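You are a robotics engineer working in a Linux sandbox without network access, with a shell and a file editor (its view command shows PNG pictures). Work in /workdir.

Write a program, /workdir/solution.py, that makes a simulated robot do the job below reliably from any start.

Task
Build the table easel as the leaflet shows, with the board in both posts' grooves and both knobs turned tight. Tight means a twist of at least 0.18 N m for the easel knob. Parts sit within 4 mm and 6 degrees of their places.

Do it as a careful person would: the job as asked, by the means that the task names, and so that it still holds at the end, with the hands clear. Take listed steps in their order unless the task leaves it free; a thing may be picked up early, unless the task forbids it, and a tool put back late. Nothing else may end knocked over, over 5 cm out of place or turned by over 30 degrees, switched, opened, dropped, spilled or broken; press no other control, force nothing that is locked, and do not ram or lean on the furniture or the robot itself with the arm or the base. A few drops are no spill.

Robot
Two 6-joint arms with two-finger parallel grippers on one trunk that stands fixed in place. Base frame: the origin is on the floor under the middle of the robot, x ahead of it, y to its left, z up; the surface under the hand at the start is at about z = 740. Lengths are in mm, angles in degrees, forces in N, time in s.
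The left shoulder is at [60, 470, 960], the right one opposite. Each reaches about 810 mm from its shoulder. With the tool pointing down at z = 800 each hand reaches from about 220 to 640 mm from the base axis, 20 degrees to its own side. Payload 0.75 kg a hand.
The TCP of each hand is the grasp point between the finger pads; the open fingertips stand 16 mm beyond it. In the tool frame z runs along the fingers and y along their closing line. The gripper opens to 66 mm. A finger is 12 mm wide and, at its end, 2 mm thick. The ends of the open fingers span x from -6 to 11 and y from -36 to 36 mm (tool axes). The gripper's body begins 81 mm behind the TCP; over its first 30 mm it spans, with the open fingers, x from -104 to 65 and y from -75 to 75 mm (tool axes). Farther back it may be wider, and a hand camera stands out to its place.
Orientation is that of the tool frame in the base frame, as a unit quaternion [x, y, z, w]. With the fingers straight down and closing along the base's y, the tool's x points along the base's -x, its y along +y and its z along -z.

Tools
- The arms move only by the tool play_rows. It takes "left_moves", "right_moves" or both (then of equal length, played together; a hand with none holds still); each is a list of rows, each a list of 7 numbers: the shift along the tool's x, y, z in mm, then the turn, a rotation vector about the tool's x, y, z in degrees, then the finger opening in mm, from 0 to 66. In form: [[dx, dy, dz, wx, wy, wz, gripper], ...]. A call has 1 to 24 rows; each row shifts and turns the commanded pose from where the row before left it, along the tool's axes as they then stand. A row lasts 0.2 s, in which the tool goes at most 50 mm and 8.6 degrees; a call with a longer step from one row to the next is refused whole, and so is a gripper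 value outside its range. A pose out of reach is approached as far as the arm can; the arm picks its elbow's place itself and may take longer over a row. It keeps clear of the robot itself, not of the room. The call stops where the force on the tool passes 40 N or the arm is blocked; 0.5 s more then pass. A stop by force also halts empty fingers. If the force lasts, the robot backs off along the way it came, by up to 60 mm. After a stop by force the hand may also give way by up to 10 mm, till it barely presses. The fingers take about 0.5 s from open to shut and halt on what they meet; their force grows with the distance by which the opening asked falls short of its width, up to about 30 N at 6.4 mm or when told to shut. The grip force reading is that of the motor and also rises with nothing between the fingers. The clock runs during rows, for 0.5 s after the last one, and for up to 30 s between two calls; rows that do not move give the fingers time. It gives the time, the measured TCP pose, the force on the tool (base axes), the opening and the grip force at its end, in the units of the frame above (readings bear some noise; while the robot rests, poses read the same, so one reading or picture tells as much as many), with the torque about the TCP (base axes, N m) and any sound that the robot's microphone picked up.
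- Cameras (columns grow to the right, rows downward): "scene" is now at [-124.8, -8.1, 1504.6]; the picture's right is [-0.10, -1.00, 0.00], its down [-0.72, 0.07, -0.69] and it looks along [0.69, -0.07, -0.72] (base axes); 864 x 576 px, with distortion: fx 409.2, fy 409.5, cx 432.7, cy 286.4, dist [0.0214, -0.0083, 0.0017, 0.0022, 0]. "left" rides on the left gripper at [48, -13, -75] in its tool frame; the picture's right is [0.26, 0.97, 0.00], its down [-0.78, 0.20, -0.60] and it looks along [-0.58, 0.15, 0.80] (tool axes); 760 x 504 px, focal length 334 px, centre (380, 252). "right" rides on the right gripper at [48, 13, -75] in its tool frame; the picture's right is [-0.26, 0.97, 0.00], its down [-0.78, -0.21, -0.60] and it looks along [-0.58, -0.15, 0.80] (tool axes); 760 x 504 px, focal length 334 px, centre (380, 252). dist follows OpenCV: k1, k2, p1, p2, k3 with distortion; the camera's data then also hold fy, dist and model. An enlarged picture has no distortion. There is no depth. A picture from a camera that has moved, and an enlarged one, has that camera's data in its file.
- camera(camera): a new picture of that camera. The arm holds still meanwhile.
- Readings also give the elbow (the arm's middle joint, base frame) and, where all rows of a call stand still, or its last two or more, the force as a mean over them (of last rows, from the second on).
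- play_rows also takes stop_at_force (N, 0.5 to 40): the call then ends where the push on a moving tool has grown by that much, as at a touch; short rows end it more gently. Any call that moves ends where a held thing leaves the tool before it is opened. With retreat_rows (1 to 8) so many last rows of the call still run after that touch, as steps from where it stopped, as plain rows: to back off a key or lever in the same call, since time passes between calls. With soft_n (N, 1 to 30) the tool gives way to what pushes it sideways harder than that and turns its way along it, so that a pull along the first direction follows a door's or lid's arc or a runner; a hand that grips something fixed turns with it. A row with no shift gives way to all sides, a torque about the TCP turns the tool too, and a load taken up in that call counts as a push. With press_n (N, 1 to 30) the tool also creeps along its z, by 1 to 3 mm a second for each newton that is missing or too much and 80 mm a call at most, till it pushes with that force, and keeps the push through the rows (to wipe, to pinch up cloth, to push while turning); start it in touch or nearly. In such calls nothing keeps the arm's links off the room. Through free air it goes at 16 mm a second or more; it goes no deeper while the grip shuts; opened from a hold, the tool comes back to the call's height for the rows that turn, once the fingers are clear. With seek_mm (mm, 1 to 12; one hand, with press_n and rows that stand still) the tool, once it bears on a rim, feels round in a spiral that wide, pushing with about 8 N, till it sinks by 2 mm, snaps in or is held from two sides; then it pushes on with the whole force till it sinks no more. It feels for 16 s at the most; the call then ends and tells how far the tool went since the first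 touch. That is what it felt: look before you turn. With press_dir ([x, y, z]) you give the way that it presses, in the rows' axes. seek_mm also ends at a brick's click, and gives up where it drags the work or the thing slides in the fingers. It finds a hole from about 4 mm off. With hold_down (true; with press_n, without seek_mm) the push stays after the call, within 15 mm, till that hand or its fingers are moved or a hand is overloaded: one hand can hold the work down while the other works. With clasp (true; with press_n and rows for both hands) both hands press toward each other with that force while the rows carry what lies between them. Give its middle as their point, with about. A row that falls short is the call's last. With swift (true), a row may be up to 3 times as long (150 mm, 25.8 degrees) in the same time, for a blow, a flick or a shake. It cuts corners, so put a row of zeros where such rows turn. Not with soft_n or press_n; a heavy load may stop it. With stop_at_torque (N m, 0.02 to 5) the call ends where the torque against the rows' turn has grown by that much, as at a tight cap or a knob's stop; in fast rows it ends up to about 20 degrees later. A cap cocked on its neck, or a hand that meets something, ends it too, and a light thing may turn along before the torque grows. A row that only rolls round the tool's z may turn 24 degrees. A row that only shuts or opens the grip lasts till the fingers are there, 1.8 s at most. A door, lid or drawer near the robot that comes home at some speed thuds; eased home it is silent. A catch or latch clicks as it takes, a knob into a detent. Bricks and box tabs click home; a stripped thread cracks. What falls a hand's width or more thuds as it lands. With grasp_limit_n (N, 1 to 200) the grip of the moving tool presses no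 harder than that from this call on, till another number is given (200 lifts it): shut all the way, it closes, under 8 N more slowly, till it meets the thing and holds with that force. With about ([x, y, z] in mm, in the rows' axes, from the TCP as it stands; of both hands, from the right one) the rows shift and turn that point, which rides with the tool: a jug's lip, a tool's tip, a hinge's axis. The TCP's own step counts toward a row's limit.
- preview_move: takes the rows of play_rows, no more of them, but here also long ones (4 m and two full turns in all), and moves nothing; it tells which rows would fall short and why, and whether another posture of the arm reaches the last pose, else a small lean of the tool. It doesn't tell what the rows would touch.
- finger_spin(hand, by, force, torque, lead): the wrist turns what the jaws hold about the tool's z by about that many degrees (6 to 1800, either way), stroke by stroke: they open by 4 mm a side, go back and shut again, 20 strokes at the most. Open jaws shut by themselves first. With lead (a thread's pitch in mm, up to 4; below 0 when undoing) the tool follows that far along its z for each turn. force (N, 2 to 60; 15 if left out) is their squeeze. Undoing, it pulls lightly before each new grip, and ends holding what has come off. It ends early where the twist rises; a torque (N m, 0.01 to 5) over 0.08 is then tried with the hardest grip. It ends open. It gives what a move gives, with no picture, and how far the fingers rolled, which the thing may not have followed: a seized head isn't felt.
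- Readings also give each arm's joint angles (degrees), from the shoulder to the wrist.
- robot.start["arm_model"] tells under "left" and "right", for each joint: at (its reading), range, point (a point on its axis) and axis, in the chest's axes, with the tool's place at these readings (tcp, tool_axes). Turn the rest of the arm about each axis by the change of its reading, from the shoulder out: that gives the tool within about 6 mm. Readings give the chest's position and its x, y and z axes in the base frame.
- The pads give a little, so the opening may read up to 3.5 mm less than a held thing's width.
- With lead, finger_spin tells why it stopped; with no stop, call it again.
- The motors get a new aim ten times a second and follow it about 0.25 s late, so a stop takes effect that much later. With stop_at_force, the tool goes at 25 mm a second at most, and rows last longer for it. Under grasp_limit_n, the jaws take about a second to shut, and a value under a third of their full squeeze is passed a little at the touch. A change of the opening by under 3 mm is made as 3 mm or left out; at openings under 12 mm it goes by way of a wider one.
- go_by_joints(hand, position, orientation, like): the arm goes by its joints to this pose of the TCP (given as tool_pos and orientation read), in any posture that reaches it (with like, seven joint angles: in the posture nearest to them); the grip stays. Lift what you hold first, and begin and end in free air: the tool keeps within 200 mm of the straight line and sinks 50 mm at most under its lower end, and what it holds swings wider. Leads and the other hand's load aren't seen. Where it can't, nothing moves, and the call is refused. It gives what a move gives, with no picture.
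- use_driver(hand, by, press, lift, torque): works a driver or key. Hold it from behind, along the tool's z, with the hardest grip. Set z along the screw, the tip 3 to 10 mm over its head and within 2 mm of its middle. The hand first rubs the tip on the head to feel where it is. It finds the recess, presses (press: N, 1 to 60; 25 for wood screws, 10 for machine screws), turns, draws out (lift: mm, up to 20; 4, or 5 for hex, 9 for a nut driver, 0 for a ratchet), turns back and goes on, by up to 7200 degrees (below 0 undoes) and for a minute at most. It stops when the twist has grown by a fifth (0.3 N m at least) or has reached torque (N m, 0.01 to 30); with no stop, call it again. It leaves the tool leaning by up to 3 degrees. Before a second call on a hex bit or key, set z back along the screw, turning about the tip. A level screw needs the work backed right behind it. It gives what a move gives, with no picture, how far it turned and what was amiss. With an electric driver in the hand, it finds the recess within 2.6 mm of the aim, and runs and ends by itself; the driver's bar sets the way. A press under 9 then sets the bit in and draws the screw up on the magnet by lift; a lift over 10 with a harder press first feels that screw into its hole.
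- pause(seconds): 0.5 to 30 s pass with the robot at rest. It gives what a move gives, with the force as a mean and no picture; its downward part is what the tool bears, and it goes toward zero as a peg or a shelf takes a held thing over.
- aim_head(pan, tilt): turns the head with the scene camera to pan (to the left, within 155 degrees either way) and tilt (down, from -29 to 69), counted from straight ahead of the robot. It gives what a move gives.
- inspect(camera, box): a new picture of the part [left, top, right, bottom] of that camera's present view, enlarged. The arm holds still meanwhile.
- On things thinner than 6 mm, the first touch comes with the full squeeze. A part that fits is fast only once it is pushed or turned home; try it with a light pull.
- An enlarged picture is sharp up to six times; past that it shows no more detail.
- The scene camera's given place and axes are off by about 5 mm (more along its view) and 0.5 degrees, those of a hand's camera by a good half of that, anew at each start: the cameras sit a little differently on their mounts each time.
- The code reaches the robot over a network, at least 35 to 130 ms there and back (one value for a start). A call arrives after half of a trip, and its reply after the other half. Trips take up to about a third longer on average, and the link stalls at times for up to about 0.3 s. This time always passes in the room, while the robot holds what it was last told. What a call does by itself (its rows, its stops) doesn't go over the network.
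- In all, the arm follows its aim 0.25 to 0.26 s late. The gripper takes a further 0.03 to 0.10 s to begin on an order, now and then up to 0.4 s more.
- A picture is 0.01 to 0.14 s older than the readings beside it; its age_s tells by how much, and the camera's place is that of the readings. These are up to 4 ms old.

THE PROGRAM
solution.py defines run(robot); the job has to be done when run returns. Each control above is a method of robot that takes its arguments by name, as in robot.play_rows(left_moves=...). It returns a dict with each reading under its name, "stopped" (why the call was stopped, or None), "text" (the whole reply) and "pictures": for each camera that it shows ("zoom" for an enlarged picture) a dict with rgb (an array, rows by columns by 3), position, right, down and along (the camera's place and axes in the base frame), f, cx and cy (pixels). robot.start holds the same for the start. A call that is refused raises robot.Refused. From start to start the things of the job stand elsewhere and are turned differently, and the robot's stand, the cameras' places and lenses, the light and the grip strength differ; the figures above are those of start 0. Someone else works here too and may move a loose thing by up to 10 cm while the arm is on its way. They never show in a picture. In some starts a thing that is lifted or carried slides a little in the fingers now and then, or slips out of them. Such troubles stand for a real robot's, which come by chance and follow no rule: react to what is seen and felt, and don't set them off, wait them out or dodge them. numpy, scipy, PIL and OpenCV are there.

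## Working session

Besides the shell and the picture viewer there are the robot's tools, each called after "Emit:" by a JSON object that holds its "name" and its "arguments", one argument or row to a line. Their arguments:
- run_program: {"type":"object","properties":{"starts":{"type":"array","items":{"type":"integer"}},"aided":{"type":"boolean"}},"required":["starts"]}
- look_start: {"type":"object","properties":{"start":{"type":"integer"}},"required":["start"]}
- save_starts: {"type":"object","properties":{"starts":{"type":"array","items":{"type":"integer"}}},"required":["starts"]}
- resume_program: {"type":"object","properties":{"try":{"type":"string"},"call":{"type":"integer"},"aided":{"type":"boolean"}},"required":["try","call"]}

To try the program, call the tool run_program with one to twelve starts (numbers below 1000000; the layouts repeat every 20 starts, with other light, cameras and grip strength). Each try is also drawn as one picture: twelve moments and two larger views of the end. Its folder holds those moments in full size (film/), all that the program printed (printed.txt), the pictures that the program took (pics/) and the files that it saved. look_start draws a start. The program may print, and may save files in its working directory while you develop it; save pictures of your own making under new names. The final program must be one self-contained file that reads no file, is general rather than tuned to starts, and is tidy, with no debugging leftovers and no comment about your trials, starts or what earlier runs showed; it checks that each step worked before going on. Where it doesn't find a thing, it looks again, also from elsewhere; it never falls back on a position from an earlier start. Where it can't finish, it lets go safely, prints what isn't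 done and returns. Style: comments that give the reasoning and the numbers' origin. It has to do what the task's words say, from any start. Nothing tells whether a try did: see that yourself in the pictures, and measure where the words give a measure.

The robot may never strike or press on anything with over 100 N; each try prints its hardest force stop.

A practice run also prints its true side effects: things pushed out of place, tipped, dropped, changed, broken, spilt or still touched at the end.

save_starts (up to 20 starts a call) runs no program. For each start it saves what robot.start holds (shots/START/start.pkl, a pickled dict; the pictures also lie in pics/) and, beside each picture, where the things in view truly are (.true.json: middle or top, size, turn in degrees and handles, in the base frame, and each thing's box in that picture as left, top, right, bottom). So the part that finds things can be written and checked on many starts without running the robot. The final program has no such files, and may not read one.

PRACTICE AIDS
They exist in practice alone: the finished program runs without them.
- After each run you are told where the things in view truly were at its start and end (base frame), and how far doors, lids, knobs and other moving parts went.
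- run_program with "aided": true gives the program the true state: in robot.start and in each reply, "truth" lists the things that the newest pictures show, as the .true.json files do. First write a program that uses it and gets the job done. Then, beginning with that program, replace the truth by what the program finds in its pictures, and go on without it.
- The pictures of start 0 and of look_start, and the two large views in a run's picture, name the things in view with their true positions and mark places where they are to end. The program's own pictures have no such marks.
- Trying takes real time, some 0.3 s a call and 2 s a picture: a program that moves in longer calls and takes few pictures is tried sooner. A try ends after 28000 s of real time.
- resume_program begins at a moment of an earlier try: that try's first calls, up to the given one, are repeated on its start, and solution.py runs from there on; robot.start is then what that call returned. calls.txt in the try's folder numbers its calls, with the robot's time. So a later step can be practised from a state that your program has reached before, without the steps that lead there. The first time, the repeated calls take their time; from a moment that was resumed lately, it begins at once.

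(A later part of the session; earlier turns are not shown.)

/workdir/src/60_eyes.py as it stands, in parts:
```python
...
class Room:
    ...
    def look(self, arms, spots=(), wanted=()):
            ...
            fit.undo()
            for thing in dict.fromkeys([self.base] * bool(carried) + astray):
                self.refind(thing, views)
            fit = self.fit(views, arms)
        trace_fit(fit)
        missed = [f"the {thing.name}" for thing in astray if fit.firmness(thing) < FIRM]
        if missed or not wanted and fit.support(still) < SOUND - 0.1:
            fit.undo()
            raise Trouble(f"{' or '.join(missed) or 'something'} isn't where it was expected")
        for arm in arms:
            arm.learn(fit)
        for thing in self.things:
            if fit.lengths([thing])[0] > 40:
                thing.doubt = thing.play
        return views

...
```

```bash
cd /workdir; sed -i "s/elif k in('TROUBLE',/elif k in('DROP','tipped','TROUBLE',/" dev/brief.py; for s in 92 94 95; do python3 dev/brief.py 023_start$s | sed 's/<[0-9]* TROUBLE advance dropped on purpose[^>]*>//g; s/ it was expected//g' | cut -c1-520; done
```

```text
== 023_start92
{base F} <47 TROUBLE advance the base isn't where > {base F} <53 lost base [472.37  48.6  754.77] False> <55 found base [389.95  57.3  755.  ] [-0.  0.  1.]>
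[79] base [399.1  20.6] -90.4 wanted [400.1  17.6] -89.9
[82] right fork -> right fork 10.4 left: <99 DROP fork [430.56 245.7  838.48] 119>  {fork F free} <109 lost fork [421.02 349.9  749.86] False> <111 found fork [415.96 176.62 746.  ] [ 0. -1.  0.]>
[111] right fork -> right fork 16.0 left: L20 p20 u20 p20 u21 p21 L20 p20 u21 p21 u20 p21 S19 p14 s11 s12 p12 s14 p14 END 0.2/-0.2 0°
[205] left fork -> tray 14.5 left: <219 DROP fork [396.47 300.83 856.72] 148>  {fork F} <229 lost fork [415.83 176.5  745.92] False> <231 found fork [410.44 323.25 750.  ] [-0. -1. -0.]>
[231] left fork -> left fork 8.1 left: L22 p22 L22 p22 S21 p20 u20 p20 u20 p20 L12 s1 END 0.3/0.1 0°
[313] paper roll -> paper roll 4.0 right: <327 DROP roll [ 521.46 -224.98  822.7 ] 123>  {roll F free} <337 lost roll [ 509.93 -347.02  766.75] False> <344 tipped roll [ 559.44 -298.68  775.41] 0.95> <344 found roll [ 559.44 -298.68  775.41] [-0.99 -0.05  0.09]>
[344] paper roll -> paper roll 5.2 right: S16 p14 s0 END 1.1/0.8 0°
[384] left post -> left post 8.7 right: <398 DROP post [ 470.68 -229.5   881.87] 108>  {post F} <408 lost post [ 504.9  -211.52  755.76] False> <410 found post [ 469.48 -230.55  755.  ] [ 1. -0. -0.]>
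[410] left post -> left post 6.0 right: L12 s-1 END 0.1/-0.4 0°
[450] right post -> socket 8.9 right: <464 DROP post [ 469.53 -184.07  900.27] 126>  {post F} <474 lost post [ 506.34 -157.91  754.99] False> <476 found post [ 474.2  -190.57  755.  ] [1. 0. 0.]>
[476] right post -> socket 6.3 right: L11 s1 s1 p2 END 0.2/-0.1 1°
[520] right post -> right post 1.4 right: L12 s-0 END 0.2/-0.4 0°
[562] board -> board 21.4 left: <573 TROUBLE advance the fingers didn't close on the board > {board T free} {cup T} {cup T}
[584] board -> board 18.7 left: S156 p150 s123 s96 s71 s46 s20 s1 END 0.8/0.2 0° {cup T} {cup T}
[650] rail -> rail 7.0 right: <664 DROP rail [ 487.5  -214.19  897.84] 122>  {rail F free} <674 lost rail [ 515.59 -269.57  749.63] False> <677 tipped rail [ 482.88 -210.52  765.61] 1.0> <677 tipped rail [ 451.49 -190.08  800.43] 0.67> <677 found rail [ 482.88 -210.52  765.61] [ 0.12 -0.08  0.99]>
[677] rail -> rail 4.3 right: S23 p18 s2 s1 END 0.5/1.0 2°
[722] left knob -> left knob 4.8 right: <736 DROP knob [ 356.15 -190.69  868.83] 82>  {knob F free} <746 lost knob [ 364.67 -190.86  753.84] False> <748 found knob [ 353.21 -146.83  754.5 ] [ 0. -0. -1.]>
[748] left knob -> left knob 6.1 right: S4 p4 S4 p4 S3 p-1 END 0.3/-0.8 1° {post T} {post T} <814 TROUBLE advance no hand can bring a knob to its place > {post T} <818 TROUBLE advance no hand can bring a knob to its place > {post T} <822 TROUBLE advance no hand can bring a knob to its place > {post T} <826 TROUBLE advance no hand can bring a knob to its place > {post T}
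[830] right cup -> right cup 5.1 left: <844 DROP cup [415.23 484.11 853.97] 51>  {cup F free} <854 lost cup [410.92 484.42 772.06] False> <858 found cup [508.21 508.06 765.8 ] [-1. -0. -0.]>
[858] right cup -> right cup 5.4 left: S21 p21 S23 p21 S21 p22 S20 p20 u15 s-1 END 0.2/0.1 0°
[946] left cup -> left cup 5.4 left: <961 DROP cup [507.93 508.01 853.33] 49>  {cup F free} <971 lost cup [507.03 507.04 767.  ] False> <975 found cup [522.47 472.83 765.8 ] [-1. -0. -0.]>
[975] left cup -> left cup 6.7 left: S21 p21 u14 s-0 END 0.2/0.4 0°
== 023_start94
[67] base [337.7 -18.4] -90.5 wanted [337.2 -18.9] -89.9
[70] right fork -> right fork 8.2 left: <86 DROP fork [343.42 208.37 791.73] 41>  {fork T free}
[96] right fork -> right fork 4.7 left: {fork T free} <101 TROUBLE advance the fork lies otherwise than was thought > <105 TROUBLE advance no hand can bring a fork to its place > <108 TROUBLE advance no hand can bring a fork to its place > <111 TROUBLE advance no hand can bring a fork to its place > <114 TROUBLE advance no hand can bring a fork to its place > <117 TROUBLE advance no hand can bring a fork to its place > <120 TROUBLE advance no hand can bring a fork to its place >
[123] left post -> left post 4.3 right: <138 DROP post [ 499.44 -203.36  864.09] 133>  {post F free} <148 lost post [ 449.95 -258.77  754.67] False> <150 found post [ 524.26 -203.85  751.  ] [-0. -1. -0.]>
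[150] left post -> left post 5.9 right: L10 s-1 END 0.0/0.0 1° <189 TROUBLE advance no hand can bring a post to its place > <192 TROUBLE advance no hand can bring a post to its place > <195 TROUBLE advance no hand can bring a post to its place > <198 TROUBLE advance no hand can bring a post to its place >
[201] right cup -> right cup 2.9 left: <217 DROP cup [334.96 251.62 898.27] 111>  {cup F free} <227 lost cup [341.66 309.32 771.14] False> <231 found cup [330.94 338.94 765.8 ] [-1. -0. -0.]>
[231] right cup -> right cup 3.4 left: S19 p19 s-3 END 0.6/-0.2 0° <272 TROUBLE advance no hand can bring a cup to its place > <275 TROUBLE advance no hand can bring a cup to its place > <278 TROUBLE advance no hand can bring a cup to its place > <281 TROUBLE advance no hand can bring a cup to its place >
== 023_start95
[66] base [340.1   0.4] -90.0 wanted [340.9   0.  ] -89.9
[69] right fork -> right fork 7.2 left: <85 DROP fork [348.47 251.2  804.61] 54>  {fork T free}
[95] right fork -> right fork 4.0 left: {fork F} <100 TROUBLE advance the fork isn't where > {fork T free}
[105] right fork -> right fork 5.7 left: {RELOC left -28 0.59 [-0.44 -0.59 -0.28 -0.38  0.11  0.23]} {fork T free} <111 TROUBLE advance the fork lies otherwise than was thought >
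[115] right fork -> left fork 20.9 left: L10 s0 END 0.2/-0.0 0°
[161] right fork -> right fork 4.6 right: L11 s0 END 0.0/-0.2 1°
[196] left fork -> left fork 10.5 left: <212 DROP fork [336.9  231.52 839.07] 61>  {fork T}
[222] left fork -> left fork 6.7 left: L10 s0 END 0.2/-0.2 0°
[260] paper roll -> paper roll 2.5 right: <274 DROP roll [ 489.19 -266.44  822.91] 125>  {roll F free} <284 lost roll [ 471.   -386.85  766.7 ] False> <291 tipped roll [ 519.42 -340.11  771.74] 0.98> <291 found roll [ 519.42 -340.11  771.74] [-0.93 -0.35  0.1 ]>
[291] paper roll -> paper roll 4.5 right: S16 p14 s1 END 1.8/0.1 0°
[331] left post -> left post 4.8 right: <347 DROP post [ 429.26 -268.25  869.51] 97>  {post F} <357 lost post [ 464.83 -250.56  755.09] False> <359 found post [ 428.07 -268.62  755.  ] [ 1. -0. -0.]>
[359] left post -> left post 4.9 right: {post F} <364 TROUBLE advance the post isn't where > {post F} <369 lost post [ 428.07 -268.62  755.  ] False> <371 found post [ 487.11 -242.32  755.  ] [ 1. -0. -0.]>
[371] left post -> left post 5.1 right: L12 s-1 END 0.0/-0.5 1°
[409] right post -> socket 6.7 right: <424 DROP post [ 462.65 -199.03  859.45] 77>  {post T}
[434] right post -> socket 7.2 right: L11 s-0 END 0.5/-0.0 1°
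[471] right post -> right post 1.6 right: L10 s-1 END 0.1/-0.4 1°
[510] board -> board 14.8 left: S159 p159 S155 p152 s128 s105 s79 s56 s33 s10 s0 END 0.8/0.6 0°
[596] rail -> rail 5.8 right: <610 DROP rail [ 460.01 -252.18  845.8 ] 87>  {rail T free}
[620] left knob -> left knob 3.9 right: <635 DROP knob [ 311.93 -242.64  887.91] 104>  {rail F} <645 lost rail [335.77   5.47 933.75] True> {knob T} {post T}
[648] left knob -> left knob 4.3 right: S4 p4 S4 p4 S5 p4 S4 p4 S5 p4 S5 p5 S4 p4 S5 p5 S5 p5 S5 p4 <783 TROUBLE advance the knob doesn't go in > {post T} S4 p4 S4 p4 S4 p0 END 0.6/-0.2 2°
[842] right cup -> right cup 5.0 left: <856 DROP cup [338.53 430.86 874.01] 69>  {cup T}
[866] right cup -> right cup 5.2 left: S20 p19 u16 s-2 END 0.3/0.1 0°
[910] left cup -> left cup 4.4 left: <924 DROP cup [325.85 327.11 877.21] 128>  {cup F free} <934 lost cup [343.57 431.31 772.43] False> <938 tipped cup [351.91 223.24 775.01] 0.88> <938 tipped cup [346.23 220.57 782.46] 0.81> <938 found cup [354.6  224.47 771.  ] [-0. -0. -1.]> <938 TROUBLE advance no hand can bring a cup to its place > <941 TROUBLE advance no hand can bring a cup to its place > <944 TROUBLE advance no hand can bring a cup to its place >
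```

```bash
cd /workdir; for s in 99 81 86; do python3 dev/brief.py 023_start$s | sed 's/<[0-9]* TROUBLE advance dropped on purpose[^>]*>//g; s/ it was expected//g; s/<[0-9]* lost [^>]*>//g; s/TROUBLE advance //g; s/can bring a \w* to its place//g' | cut -c1-400; done; grep -E "^\[(61[0-9]|620|64[0-9])\]" runs/023_start95/notes.txt | cut -c1-160
```

```text
== 023_start99
{RELOC left 786 0.67 [0.07 3.02 1.74 0.08 0.09 0.47]}
[67] base [355.7  27.8] -89.1 wanted [355.9  27.0] -89.9
[70] right fork -> right fork 7.0 left: <85 DROP fork [371.7  240.06 838.26] 126>  {fork F free}  <97 found fork [441.08 175.06 746.  ] [-0. -1.  0.]>
[97] right fork -> right fork 13.0 left: L20 p20 u20 p20 u14 s0 END 0.4/-0.5 1° <144 no hand  > <147 no hand  > <150 no hand  > <153 no hand  >
[156] left post -> left post 4.0 right: <170 DROP post [ 442.08 -214.21  910.77] 134>  {post T free}
[180] left post -> left post 3.4 right: L13 s1 s1 p1 END 0.4/-0.2 0°
[225] right post -> socket 7.6 right: <242 DROP post [385.67 -81.51 875.61] 119>  {post F free}  {knob T} <258 tipped post [ 333.45 -128.02  783.92] 0.91> <258 found post [ 333.45 -128.02  783.92] [ 0.97  0.01 -0.25]>
[258] right post -> socket 6.9 right: {post T free} <266 the post lies otherwise than was thought >
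[270] right post -> socket 7.1 right: L15 s2 s2 p2 s2 p2 END 0.0/0.4 1°
[322] right post -> right post 1.7 right: L10 s0 END 0.1/-0.1 0°
[359] board -> board 15.3 left: S157 p154 s131 s107 s84 s62 s40 s19 s1 s2 p2 END 2.5/1.3 1°
[433] rail -> rail 5.8 right: <447 DROP rail [ 461.98 -271.66  868.19] 90>  {rail T}
[457] rail -> rail 7.4 right: S20 p16 s3 s3 p3 s4 p3 END 0.3/1.4 1°
[511] left knob -> left knob 5.0 right: <525 DROP knob [ 295.5  -185.95  876.16] 89>  {knob F free}  <537 found knob [ 308.5  -134.46  754.5 ] [0. 0. 1.]>
[537] left knob -> left knob 5.7 right: S1 p-0 END 0.2/0.2 1°
[574] right knob -> right knob 3.0 right: <587 the fingers didn't close on the knob >
[595] right knob -> right knob 1.8 right: <606 the fingers didn't close on the knob >
[614] right knob -> right knob 1.2 right: <626 the fingers didn't close on the knob > {roll T}
[635] right knob -> right knob 1.5 right: <646 the fingers didn't close on the knob > {post T}
[655] right cup -> right cup 5.4 left: <671 DROP cup [364.5  453.71 885.48] 84>  {cup F free}  {post T} <686 found cup [585.77 388.74 765.8 ] [-1.  0. -0.]>
[686] right cup -> right cup 5.9 left: S22 p20 u13 s1 END 0.2/0.3 1° {post T} {post T} <729 no hand  > {post T} <733 no hand  > {post T} <737 no hand  > {post T} <741 no hand  > {post T}
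== 023_start81
[79] base [338.9   1.1] -89.2 wanted [339.6   0.  ] -89.9
[82] right fork -> right fork 7.4 left: <97 DROP fork [367.2  202.64 807.56] 72>  {fork F free}  {fork T} <112 tipped fork [344.95 165.24 798.05] 0.56> <112 tipped fork [344.84 164.75 794.54] 0.58> <112 tipped fork [367.99 183.46 764.61] 0.86> <112 found fork [367.99 183.46 764.61] [-0.58 -0.81  0.01]> <112 no hand  > <115 no hand  > <118 no hand  > <121 no hand  > <124 no hand  > <127 no hand  > 
[133] left post -> left post 4.0 right: <148 DROP post [ 435.08 -265.97  927.76] 147>  {post T free}
[158] left post -> left post 3.1 right: L11 s2 s2 END 0.2/-0.7 0°
[201] right post -> socket 5.8 right: <216 DROP post [ 521.35 -217.72  873.84] 119>  {post F}  <228 found post [ 572.38 -204.02  755.  ] [1. 0. 0.]> <228 no hand  > <231 no hand  > <234 no hand  >
[237] right cup -> right cup 2.6 left: <254 DROP cup [344.65 371.33 883.49] 87>  {cup F free}  {cup F}  <268 found cup [345.29 302.43 771.  ] [-0.  0.  1.]> <271 tipped cup [380.94 399.2  777.16] 1.0> <271 found cup [380.94 399.2  777.16] [-0.94 -0.04  0.33]>
[271] right cup -> right cup 2.8 left: S20 p20 u19 p17 s-1 END 0.9/-0.6 0° {post T free}
[317] left cup -> left cup 5.2 left: <334 DROP cup [376.42 341.09 893.57] 107>  {cup F free}  <348 found cup [399.27 299.22 765.8 ] [-1. -0. -0.]>
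[348] left cup -> left cup 16.4 left: S20 p18 s-0 END 0.2/-0.2 1°
== 023_start86
[62] base [450.5  54.5] -1.9 wanted [446.7  55.0] -0.7
[107] base [346.9  40.9] -89.6 wanted [346.3  39.8] -89.9
[110] right fork -> right fork 7.0 left: <126 DROP fork [488.03 325.74 854.96] 132>  {fork F free}  <141 tipped fork [520.21 389.66 756.57] 0.46> <147 tipped fork [494.44 377.55 782.48] 0.66> <147 tipped fork [511.04 382.43 766.44] 0.81> <147 found fork [511.04 382.43 766.44] [-0.02 -1.    0.02]>
[148] right fork -> right fork 14.9 left: L20 p20 u12 s0 END 0.6/-0.2 1°
[187] left fork -> tray 11.2 left: <202 DROP fork [399.02 307.53 808.92] 141>  {fork T free}
[212] left fork -> left fork 9.4 left: L20 p16 s0 END 0.3/-0.1 0°
[252] paper roll -> paper roll 3.1 right: <267 DROP roll [ 472.72 -248.63  844.1 ] 93>  {roll F free}  <280 found roll [ 470.67 -287.01  766.9 ] [-1. -0. -0.]>
[280] paper roll -> paper roll 5.5 right: S20 S19 p17 u9 s1 s1 END 1.4/0.3 0°
[342] left post -> left post 4.8 right: {post T} <358 DROP post [ 433.73 -202.84  911.78] 127>  {post T free}
[368] left post -> left post 5.1 right: L21 p21 L12 s-0 END 0.3/-0.4 0°
[420] right post -> socket 7.1 right: <434 DROP post [ 442.54 -154.88  826.31] 41>  {post T}
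[444] right post -> socket 7.2 right: L21 p21 L20 p20 u20 p12 s-1 END 0.5/-0.2 0°
[500] right post -> right post 2.6 right: L9 s0 END 0.6/-0.7 0°
[536] board -> board 16.5 left: S156 p153 s128 s102 s77 s51 s26 s2 s1 END 0.2/0.9 0° {post T}
[604] rail -> rail 6.4 right: <619 DROP rail [ 447.21 -265.04  918.53] 138>  {rail T} {post T}
[630] rail -> rail 7.8 right: S20 p14 {board T} u12 s0 END 0.4/0.2 2° {knob T}
[675] left knob -> left knob 4.6 right: <691 DROP knob [ 312.08 -262.97  832.08] 46>  {knob T}
[701] left knob -> left knob 4.7 right: S3 p-1 END 0.5/-0.4 1°
[741] right knob -> right knob 0.1 right: <756 DROP knob [ 318.93 -165.74  895.56] 110>  {post T} {knob T}
[767] right knob -> right knob 0.2 right: S3 p3 u3 p2 u3 p3 S3 p3 u2 p2 u2 p2 S3 p3 u3 p2 u3 p3 S3 p3 u3 p3 u3 p3 S-1 END 0.1/-1.4 0°
[893] right cup -> right cup 4.4 left: <907 DROP cup [361.17 278.99 905.47] 149>  {cup F free}  <921 found cup [425.81 332.41 765.8 ] [-1. -0. -0.]>
[921] right cup -> right cup 4.9 left: S21 p21 S21 p20 u15 s0 END 0.1/-0.0 1°
[981] left cup -> tray 7.2 left: <998 DROP cup [370.46 422.86 809.51] 99>  {post T} {cup F}  <1011 found cup [332.2  362.38 771.  ] [-0.  0.  1.]>
[1011] left cup -> left cup 4.9 left: S19 p18 s0 END 0.2/0.3 0°
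[610] DROP rail [ 460.01 -252.18  845.8 ] 87
[611] TROUBLE advance dropped on purpose 
[619]       fit  rail 0.03 | | 0.78
[620]    refind rail True [-139.35  316.    183.81    1.35    0.93  -92.46] free 0.66
[620] CHECKPOINT
[620] PLAN left knob -> left knob 3.9 right [ 0.  0. 13.] [40. 40. 88.  1. 83.  8.] [ 60.  39.  50.  13.  66. 148.]
[644]       fit  rail 0.11 knob 0.10 post 0.54 | | 0.66
[645]    refind rail False [11.03  4.34  1.17 -1.7  -0.33  1.75]  0.35
[645]    lost rail [335.77   5.47 933.75] True
[646]    cand rail 0 [ 346.34  460.96 -250.    120.  ] 0.8
[647]    refind knob True [-11.38  -9.58   0.55   0.08  -0.07   0.99]  0.98
[648]    refind post True [ 0.08 -0.35  0.84  0.14  1.78  0.62]  0.96
[648] CHECKPOINT
[648] PLAN left knob -> left knob 4.3 right [ 0.  0. 13.] [ 15.  27. 113.   6.  70.  14.] [ 60.  40.  50.  13.  66. 150.]
```

```bash
cd /workdir; grep -E "^\[(57[4-9]|58[0-9]|60[0-6]|62[0-6])\]" runs/023_start99/notes.txt | grep -v nudge | cut -c1-170; python3 dev/fits.py 023_start99 585 604; cp dev/a.png dev/b.png; grep -E "^\[(7[7-9][0-9]|8[0-9][0-9])\]" runs/023_start86/notes.txt | grep -E "seen|settled|pushed|pressed|END" | cut -c1-100 | tr '\n' ';' | sed 's/  */ /g'; python3 dev/fits.py 023_start86 783 787 808
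```

```text
[574]       fit  post 0.63 | | 0.90
[574] CHECKPOINT
[574] PLAN right knob -> right knob 3.0 right [ 0.  0. 13.] [  54.   25.  107.    2.   45. -128.] [ 54.  26.  67.   2.  83. -94.]
[580]       fit   | [-0.12  0.15  0.12 -0.19  0.06  0.24] | 0.93 0.94
[583]       fit   | [-0.12  0.06  0.27 -0.22  0.01  0.02] | 0.95 0.91
[586] at grasp [ 1.12  1.61  0.22  0.17 -0.11  0.14]
[587] closed 37.5 33
[587] TROUBLE advance the fingers didn't close on the knob 
[601]       fit   | [-0.1  -0.07  0.49  0.05  0.36  0.22] | 0.92 0.94
[604]       fit  fork 0.27 | [-0.2  -0.05 -0.11 -0.06  0.12  0.07] | 0.85 0.91
[605] at grasp [-0.45 -1.02 -1.12 -0.27  0.02 -0.04]
[606] closed 37.5 33
[606] TROUBLE advance the fingers didn't close on the knob 
[620]       fit   | [-0.13 -0.06  0.42 -0.02  0.3   0.25] | 0.92 0.94
[623]       fit   | [-0.15 -0.1  -0.05 -0.06  0.1   0.14] | 0.89 0.91
[625] at grasp [-1.18 -0.18  0.34  0.12  0.06  0.11]
[626] closed 37.8 33
[626] TROUBLE advance the fingers didn't close on the knob 
583 base 0.91 post 0.87 knob 1.00 finger 1.00 finger 1.00 board 1.00
604 base 0.92 fork 0.27 knob 0.89 finger 0.94 finger 0.82 board 1.00 post 0.99
[787] seen [ 0.45 -0.97 19.02] [ 0.56 -0.06 0. ];[790] seen [ 1.47 -0.38 11.41] [ 0.26 -0.32 0. ];[796] settled [ 1.27 -0.78 7.93];[797] pushed 0 [1.67 0.81 2.83];[798] pressed [2.01 1.14 2.73];[800] seen [2.01 0.88 2.54] [ 0.25 -0.12 0. ];[802] pressed [0.94 1.82 2.5 ];[804] seen [1.51 1.57 2.48] [0.39 0.07 0. ];[806] pressed [1.86 2.02 2.68];[808] seen [1.56 1.78 2.52] [ 0.7 -0.11 0. ];[811] seen [ 0.46 1.21 10.5 ] [ 0.61 -0. 0. ];[814] seen [-1.41 1.93 8.59] [ 0.18 -0.15 0. ];[820] settled [0.89 1.79 6.36];[821] pushed 1 [0.42 1.37 2.78];[822] pressed [0.05 1.9 2.76];[824] seen [0.79 1.73 2.5 ] [ 0.35 -0.02 0. ];[826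] pressed [1.83 3.15 2.5 ];[828] seen [0.92 2.22 2.47] [ 0.62 -0.18 0. ];[830] pressed [-0.13 1.26 2.37];[832] seen [0.95 1.94 2.53] [0.5 0.04 0. ];[835] seen [-0.54 1.33 11.69] [0.45 0.23 0. ];[838] seen [-3.34 1.86 8.93] [0.09 0.21 0. ];[844] settled [-0.54 -1.58 5.45];[845] pushed 2 [1.33 1.38 2.66];[846] pressed [1.53 2.07 2.55];[848] seen [0.97 1.13 2.51] [ 0.63 -0.12 0. ];[850] pressed [1.4 2.1 2.41];[852] seen [1. 1.45 2.49] [ 0.98 -0.3 -0. ];[854] pressed [-0.64 0.54 2.65];[856] seen [0.63 1.15 2.55] [1. 0.11 0. ];[859] seen [-1.13 0.41 12.83] [1.31 0.13 0. ];[862] seen [-0.15 -1.8 10.08] [0.03 0.35 0. ];[864] settled [0.62 0.05 6.21];[865] pushed 3 [1.72 0.88 2.54];[866] pressed [1.83 2.1 2.51];[868] seen [1.65 1.59 2.55] [-0. 0.26 0. ];[870] pressed [2.48 3. 2.62];[872] seen [1.82 2.93 2.62] [ 1.46 -0.65 0. ];[874] pressed [-0.46 0.92 2.59];[876] seen [1.68 1.96 2.56] [ 1.41 -0.15 0. ];[879] seen [-0.71 1.69 12.27] [ 1.68 -0.17 0. ];[882] seen [-0.84 -0.01 7.28] [0.03 0.12 0. ];[882] settled [-0.84 -0.01 7.28];[883] pushed 4 [-1.71 -0.84 -1.49];[885] seen [-0.6 -0.22 -1.64] [-0.56 0.7 0. ];[890] END knob [-0.09 -0.02 -1.36] [-0.19 -0.29 0. ];781 base 0.91 post 0.55 knob 0.94 finger 0.92 finger 0.64 board 1.00 rail 0.47
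787 base 1.00 board 0.99 rail 0.97 fork 1.00 knob 0.94 roll 0.45 finger 0.82 finger 0.82 post 0.64
808 base 0.98 board 0.97 rail 0.94 post 0.74 post 0.92 fork 1.00 knob 0.95 roll 0.91 finger 0.83 finger 0.78
```

```bash
cd /workdir; ls; wc src/*; cat dev/build.sh; cat dev/ed.py; cat dev/logger.py; cat dev/ck.py
```

```text
dev
pics
runs
shots
solution.py
src
start0
    94    346   2646 src/10_geometry.py
   309   1918  14914 src/20_shapes.py
   342   2497  19237 src/30_vision.py
    61    363   2683 src/40_kinematics.py
   263   1782  14508 src/50_arm.py
   420   2777  22986 src/60_eyes.py
   510   4037  29638 src/70_plan.py
   426   2419  21360 src/80_skills.py
   288   1735  14796 src/90_job.py
  2713  17874 142768 total
#!/bin/bash
# build.sh [experiment file or -] [checkpoint file]
cd /workdir
{ cat src/[0-9]*.py; [ -n "$1" ] && [ "$1" != - ] && cat $1
  if [ -n "$2" ]; then echo "_CK='$(base64 -w0 $2)'"; echo "_N0=$(basename $2 .pkl | sed 's/ck0*//')"; else echo "_CK=None;_N0=0"; fi
  cat dev/logger.py; } > solution.py
python3 -c "import runpy; runpy.run_path('solution.py')"
def sub(p,a,b,n=1):
    p='/workdir/src/'+[f for f in __import__('os').listdir('/workdir/src') if f.startswith(str(p))][0]
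    s=open(p).read(); assert s.count(a)>=1,(p,a[:60]); open(p,'w').write(s.replace(a,b) if n==0 else s.replace(a,b,n))
def between(p,a,b,new):
    p='/workdir/src/'+[f for f in __import__('os').listdir('/workdir/src') if f.startswith(str(p))][0]
    s=open(p).read(); i=s.index(a); j=s.index(b,i) if b else len(s); open(p,'w').write(s[:i]+new+s[j:])

# ---- development only: record every call ----
import pickle as _pk, sys as _sys, time as _tm, base64 as _b64, traceback as _tb
np.set_printoptions(precision=2,suppress=True,linewidth=220,legacy='1.25')
class _Rec:
    def __init__(s,robot):
        s._r=robot; s.Refused=robot.Refused; s.start=robot.start; s._f=open('log.pkl','wb'); s.n=_N0; s._put('start',{},robot.start)
    def _put(s,n,k,r):
        if isinstance(r,dict): r={**r,'pictures':{c:{a:b for a,b in p.items() if a!='rgb'} for c,p in r.get('pictures',{}).items()}}
        _pk.dump((n,k,r),s._f); s._f.flush()
    def __getattr__(s,n):
        def call(**k):
            s.n+=1
            try: r=getattr(s._r,n)(**k)
            except s.Refused as e:
                s.n-=1; note('REFUSED',n,str(e)[:200]); raise
            s._put(n,k,r)
            if r.get('stopped'): note('STOPPED',n,r['stopped'])
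            if 'sound' in r and r['sound']: note('SOUND',r['sound'])
            return r
        return call
_vi=View.__init__; _fi=Fit.__init__
def _v(s,picture,carrier,offset=np.eye(4),balance=(1,1,1)):
    _vi(s,picture,carrier,offset,balance); s._d=(int(np.asarray(picture['rgb'])[::8,::8].sum()),{a:b for a,b in picture.items() if a!='rgb'},offset,balance)
def _f(s,views,subjects,free,others=()):
    s._d=(list(views),list(subjects),list(others),[b.doubt for b in free]); _fi(s,views,subjects,free,others)
View.__init__=_v; Fit.__init__=_f; _ff=None
def trace_fit(fit,tag=''):
    global _ff
    _ff=_ff or open('fits.pkl','wb'); views,subjects,others,doubts=fit._d
    B=list(dict.fromkeys(x for b in subjects+others+fit.free+[v.carrier for v in views] for x in b.lineage())); ix=lambda l:[B.index(b) for b in l]
    _pk.dump(dict(n=_rec.n,tag=tag,views=[(*v._d,B.index(v.carrier)) for v in views],subjects=ix(subjects),others=ix(others),free=ix(fit.free),doubts=doubts,starts=fit.starts,
        bodies=[(b.name,float(b.shape.middle[1] if b.name=='finger' else -b.shape.solids[3].middle[1]) if b.name in('finger','tool') else 0,b.local,B.index(b.parent) if b.parent else None,b.pivot) for b in B],bounds=[b.bounds for b in B]),_ff); _ff.flush()
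    note('      fit',tag,' '.join('%s %.2f'%(b.name,fit.firmness(b)) for b in dict.fromkeys(t.body for t in fit.traces) if fit.lengths([b])[1]>20 and fit.firmness(b)<0.65),'|',*[fit.moved(b) for b in fit.free if b.name in('tool','head')],'|',*['%.2f'%fit.support([b for b in subjects if b.name!='finger' and not(b.parent and b.parent.name=='tool')],[v]) for v in views[:3]])
def checkpoint(B):
    R=B.room; T=R.things; ix=lambda t:T.index(t) if t in T else None
    d=dict(n=_rec.n,things=[(t.name,t.local if t.parent in T else t.pose,ix(t.parent),t.play,t.pivot) for t in T],bounds=[t.bounds for t in T],tight=[g.tight for g in B.goals],head=R.head.local,goals=[ix(g.part) for g in B.goals],
           arms=[{k:getattr(a,k) for k in('errors','covariance','trails','balance','grip','aim','q')}|dict(cam=a.camera.local) for a in R.arms])
    _pk.dump(d,open('ck%03d.pkl'%_rec.n,'wb')); note('CHECKPOINT')
def restore(robot):
    B=Builder(robot); R=B.room; d=_pk.loads(_b64.b64decode(_CK)); R.head.local=d['head']
    for a,s in zip(R.arms,d['arms']):
        a.camera.local=s.pop('cam'); a.__dict__.update(s); a.update_bodies()
    R.things=[Body(n,SHAPES[n],l) for n,l,*_ in d['things']]
    for t,(n,l,p,play,pivot) in zip(R.things,d['things']): t.parent=None if p is None else R.things[p]; t.play=t.doubt=play; t.pivot=pivot
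    R.face_table(); B.list_goals()
    for t in R.things:
        if not t.parent: t.lay()
    for g,k,tight in zip(B.goals,d['goals'],d['tight']):
        if k is not None: g.seat(R.things[k],B.base); g.tight=tight
    return B
_run=run
def run(robot):
    global _out,_rec,note
    _rec=_Rec(robot); _out=open('notes.txt','w'); t0=_tm.time()
    def note(*a): print('[%d]'%_rec.n,*a,file=_out,flush=True)
    try:
        if 'experiment' in globals(): experiment(restore(_rec) if _CK else Builder(_rec))
        elif _CK: restore(_rec).build()
        else: _run(_rec)
    except Exception as e:
        note(_tb.format_exc()); print('CRASH',repr(e)[:200])
    finally: print('calls %d wall %.0f s'%(_rec.n,_tm.time()-t0))
exec(open('/workdir/dev/lib.py').read())
import time
note=print
checkpoint=trace_fit=lambda *a:None
class _R: pass
def load(run,n):
    d='/workdir/runs/'+run; r=_R(); r.start=readlog(d)[0][2]; B=Builder(r); R=B.room
    f=sorted((int(os.path.basename(p)[2:-4]),p) for p in glob.glob(d+'/ck*.pkl')); c=pickle.load(open([p for k,p in f if k<=n][-1],'rb')); R.head.local=c['head']
    for a,s in zip(R.arms,c['arms']):
        a.camera.local=s.pop('cam'); a.__dict__.update(s); a.update_bodies()
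    R.things=[Body(n,SHAPES[n],l) for n,l,*_ in c['things']]
    for t,(n,l,p,play,pivot) in zip(R.things,c['things']): t.parent=None if p is None else R.things[p]; t.play=t.doubt=play; t.pivot=pivot
    p=loadpic(sorted(glob.glob(d+'/pics/*_scene.png'))[1][:-4]); R.whole=View(p,R.head,stated_pose(p)); B.list_goals()
    for t in R.things:
        if not t.parent: t.lay()
    for g,k,tight in zip(B.goals,c['goals'],c.get('tight',[1]*11)):
        if k is not None: g.seat(R.things[k],B.base); g.tight=tight
    return B
```

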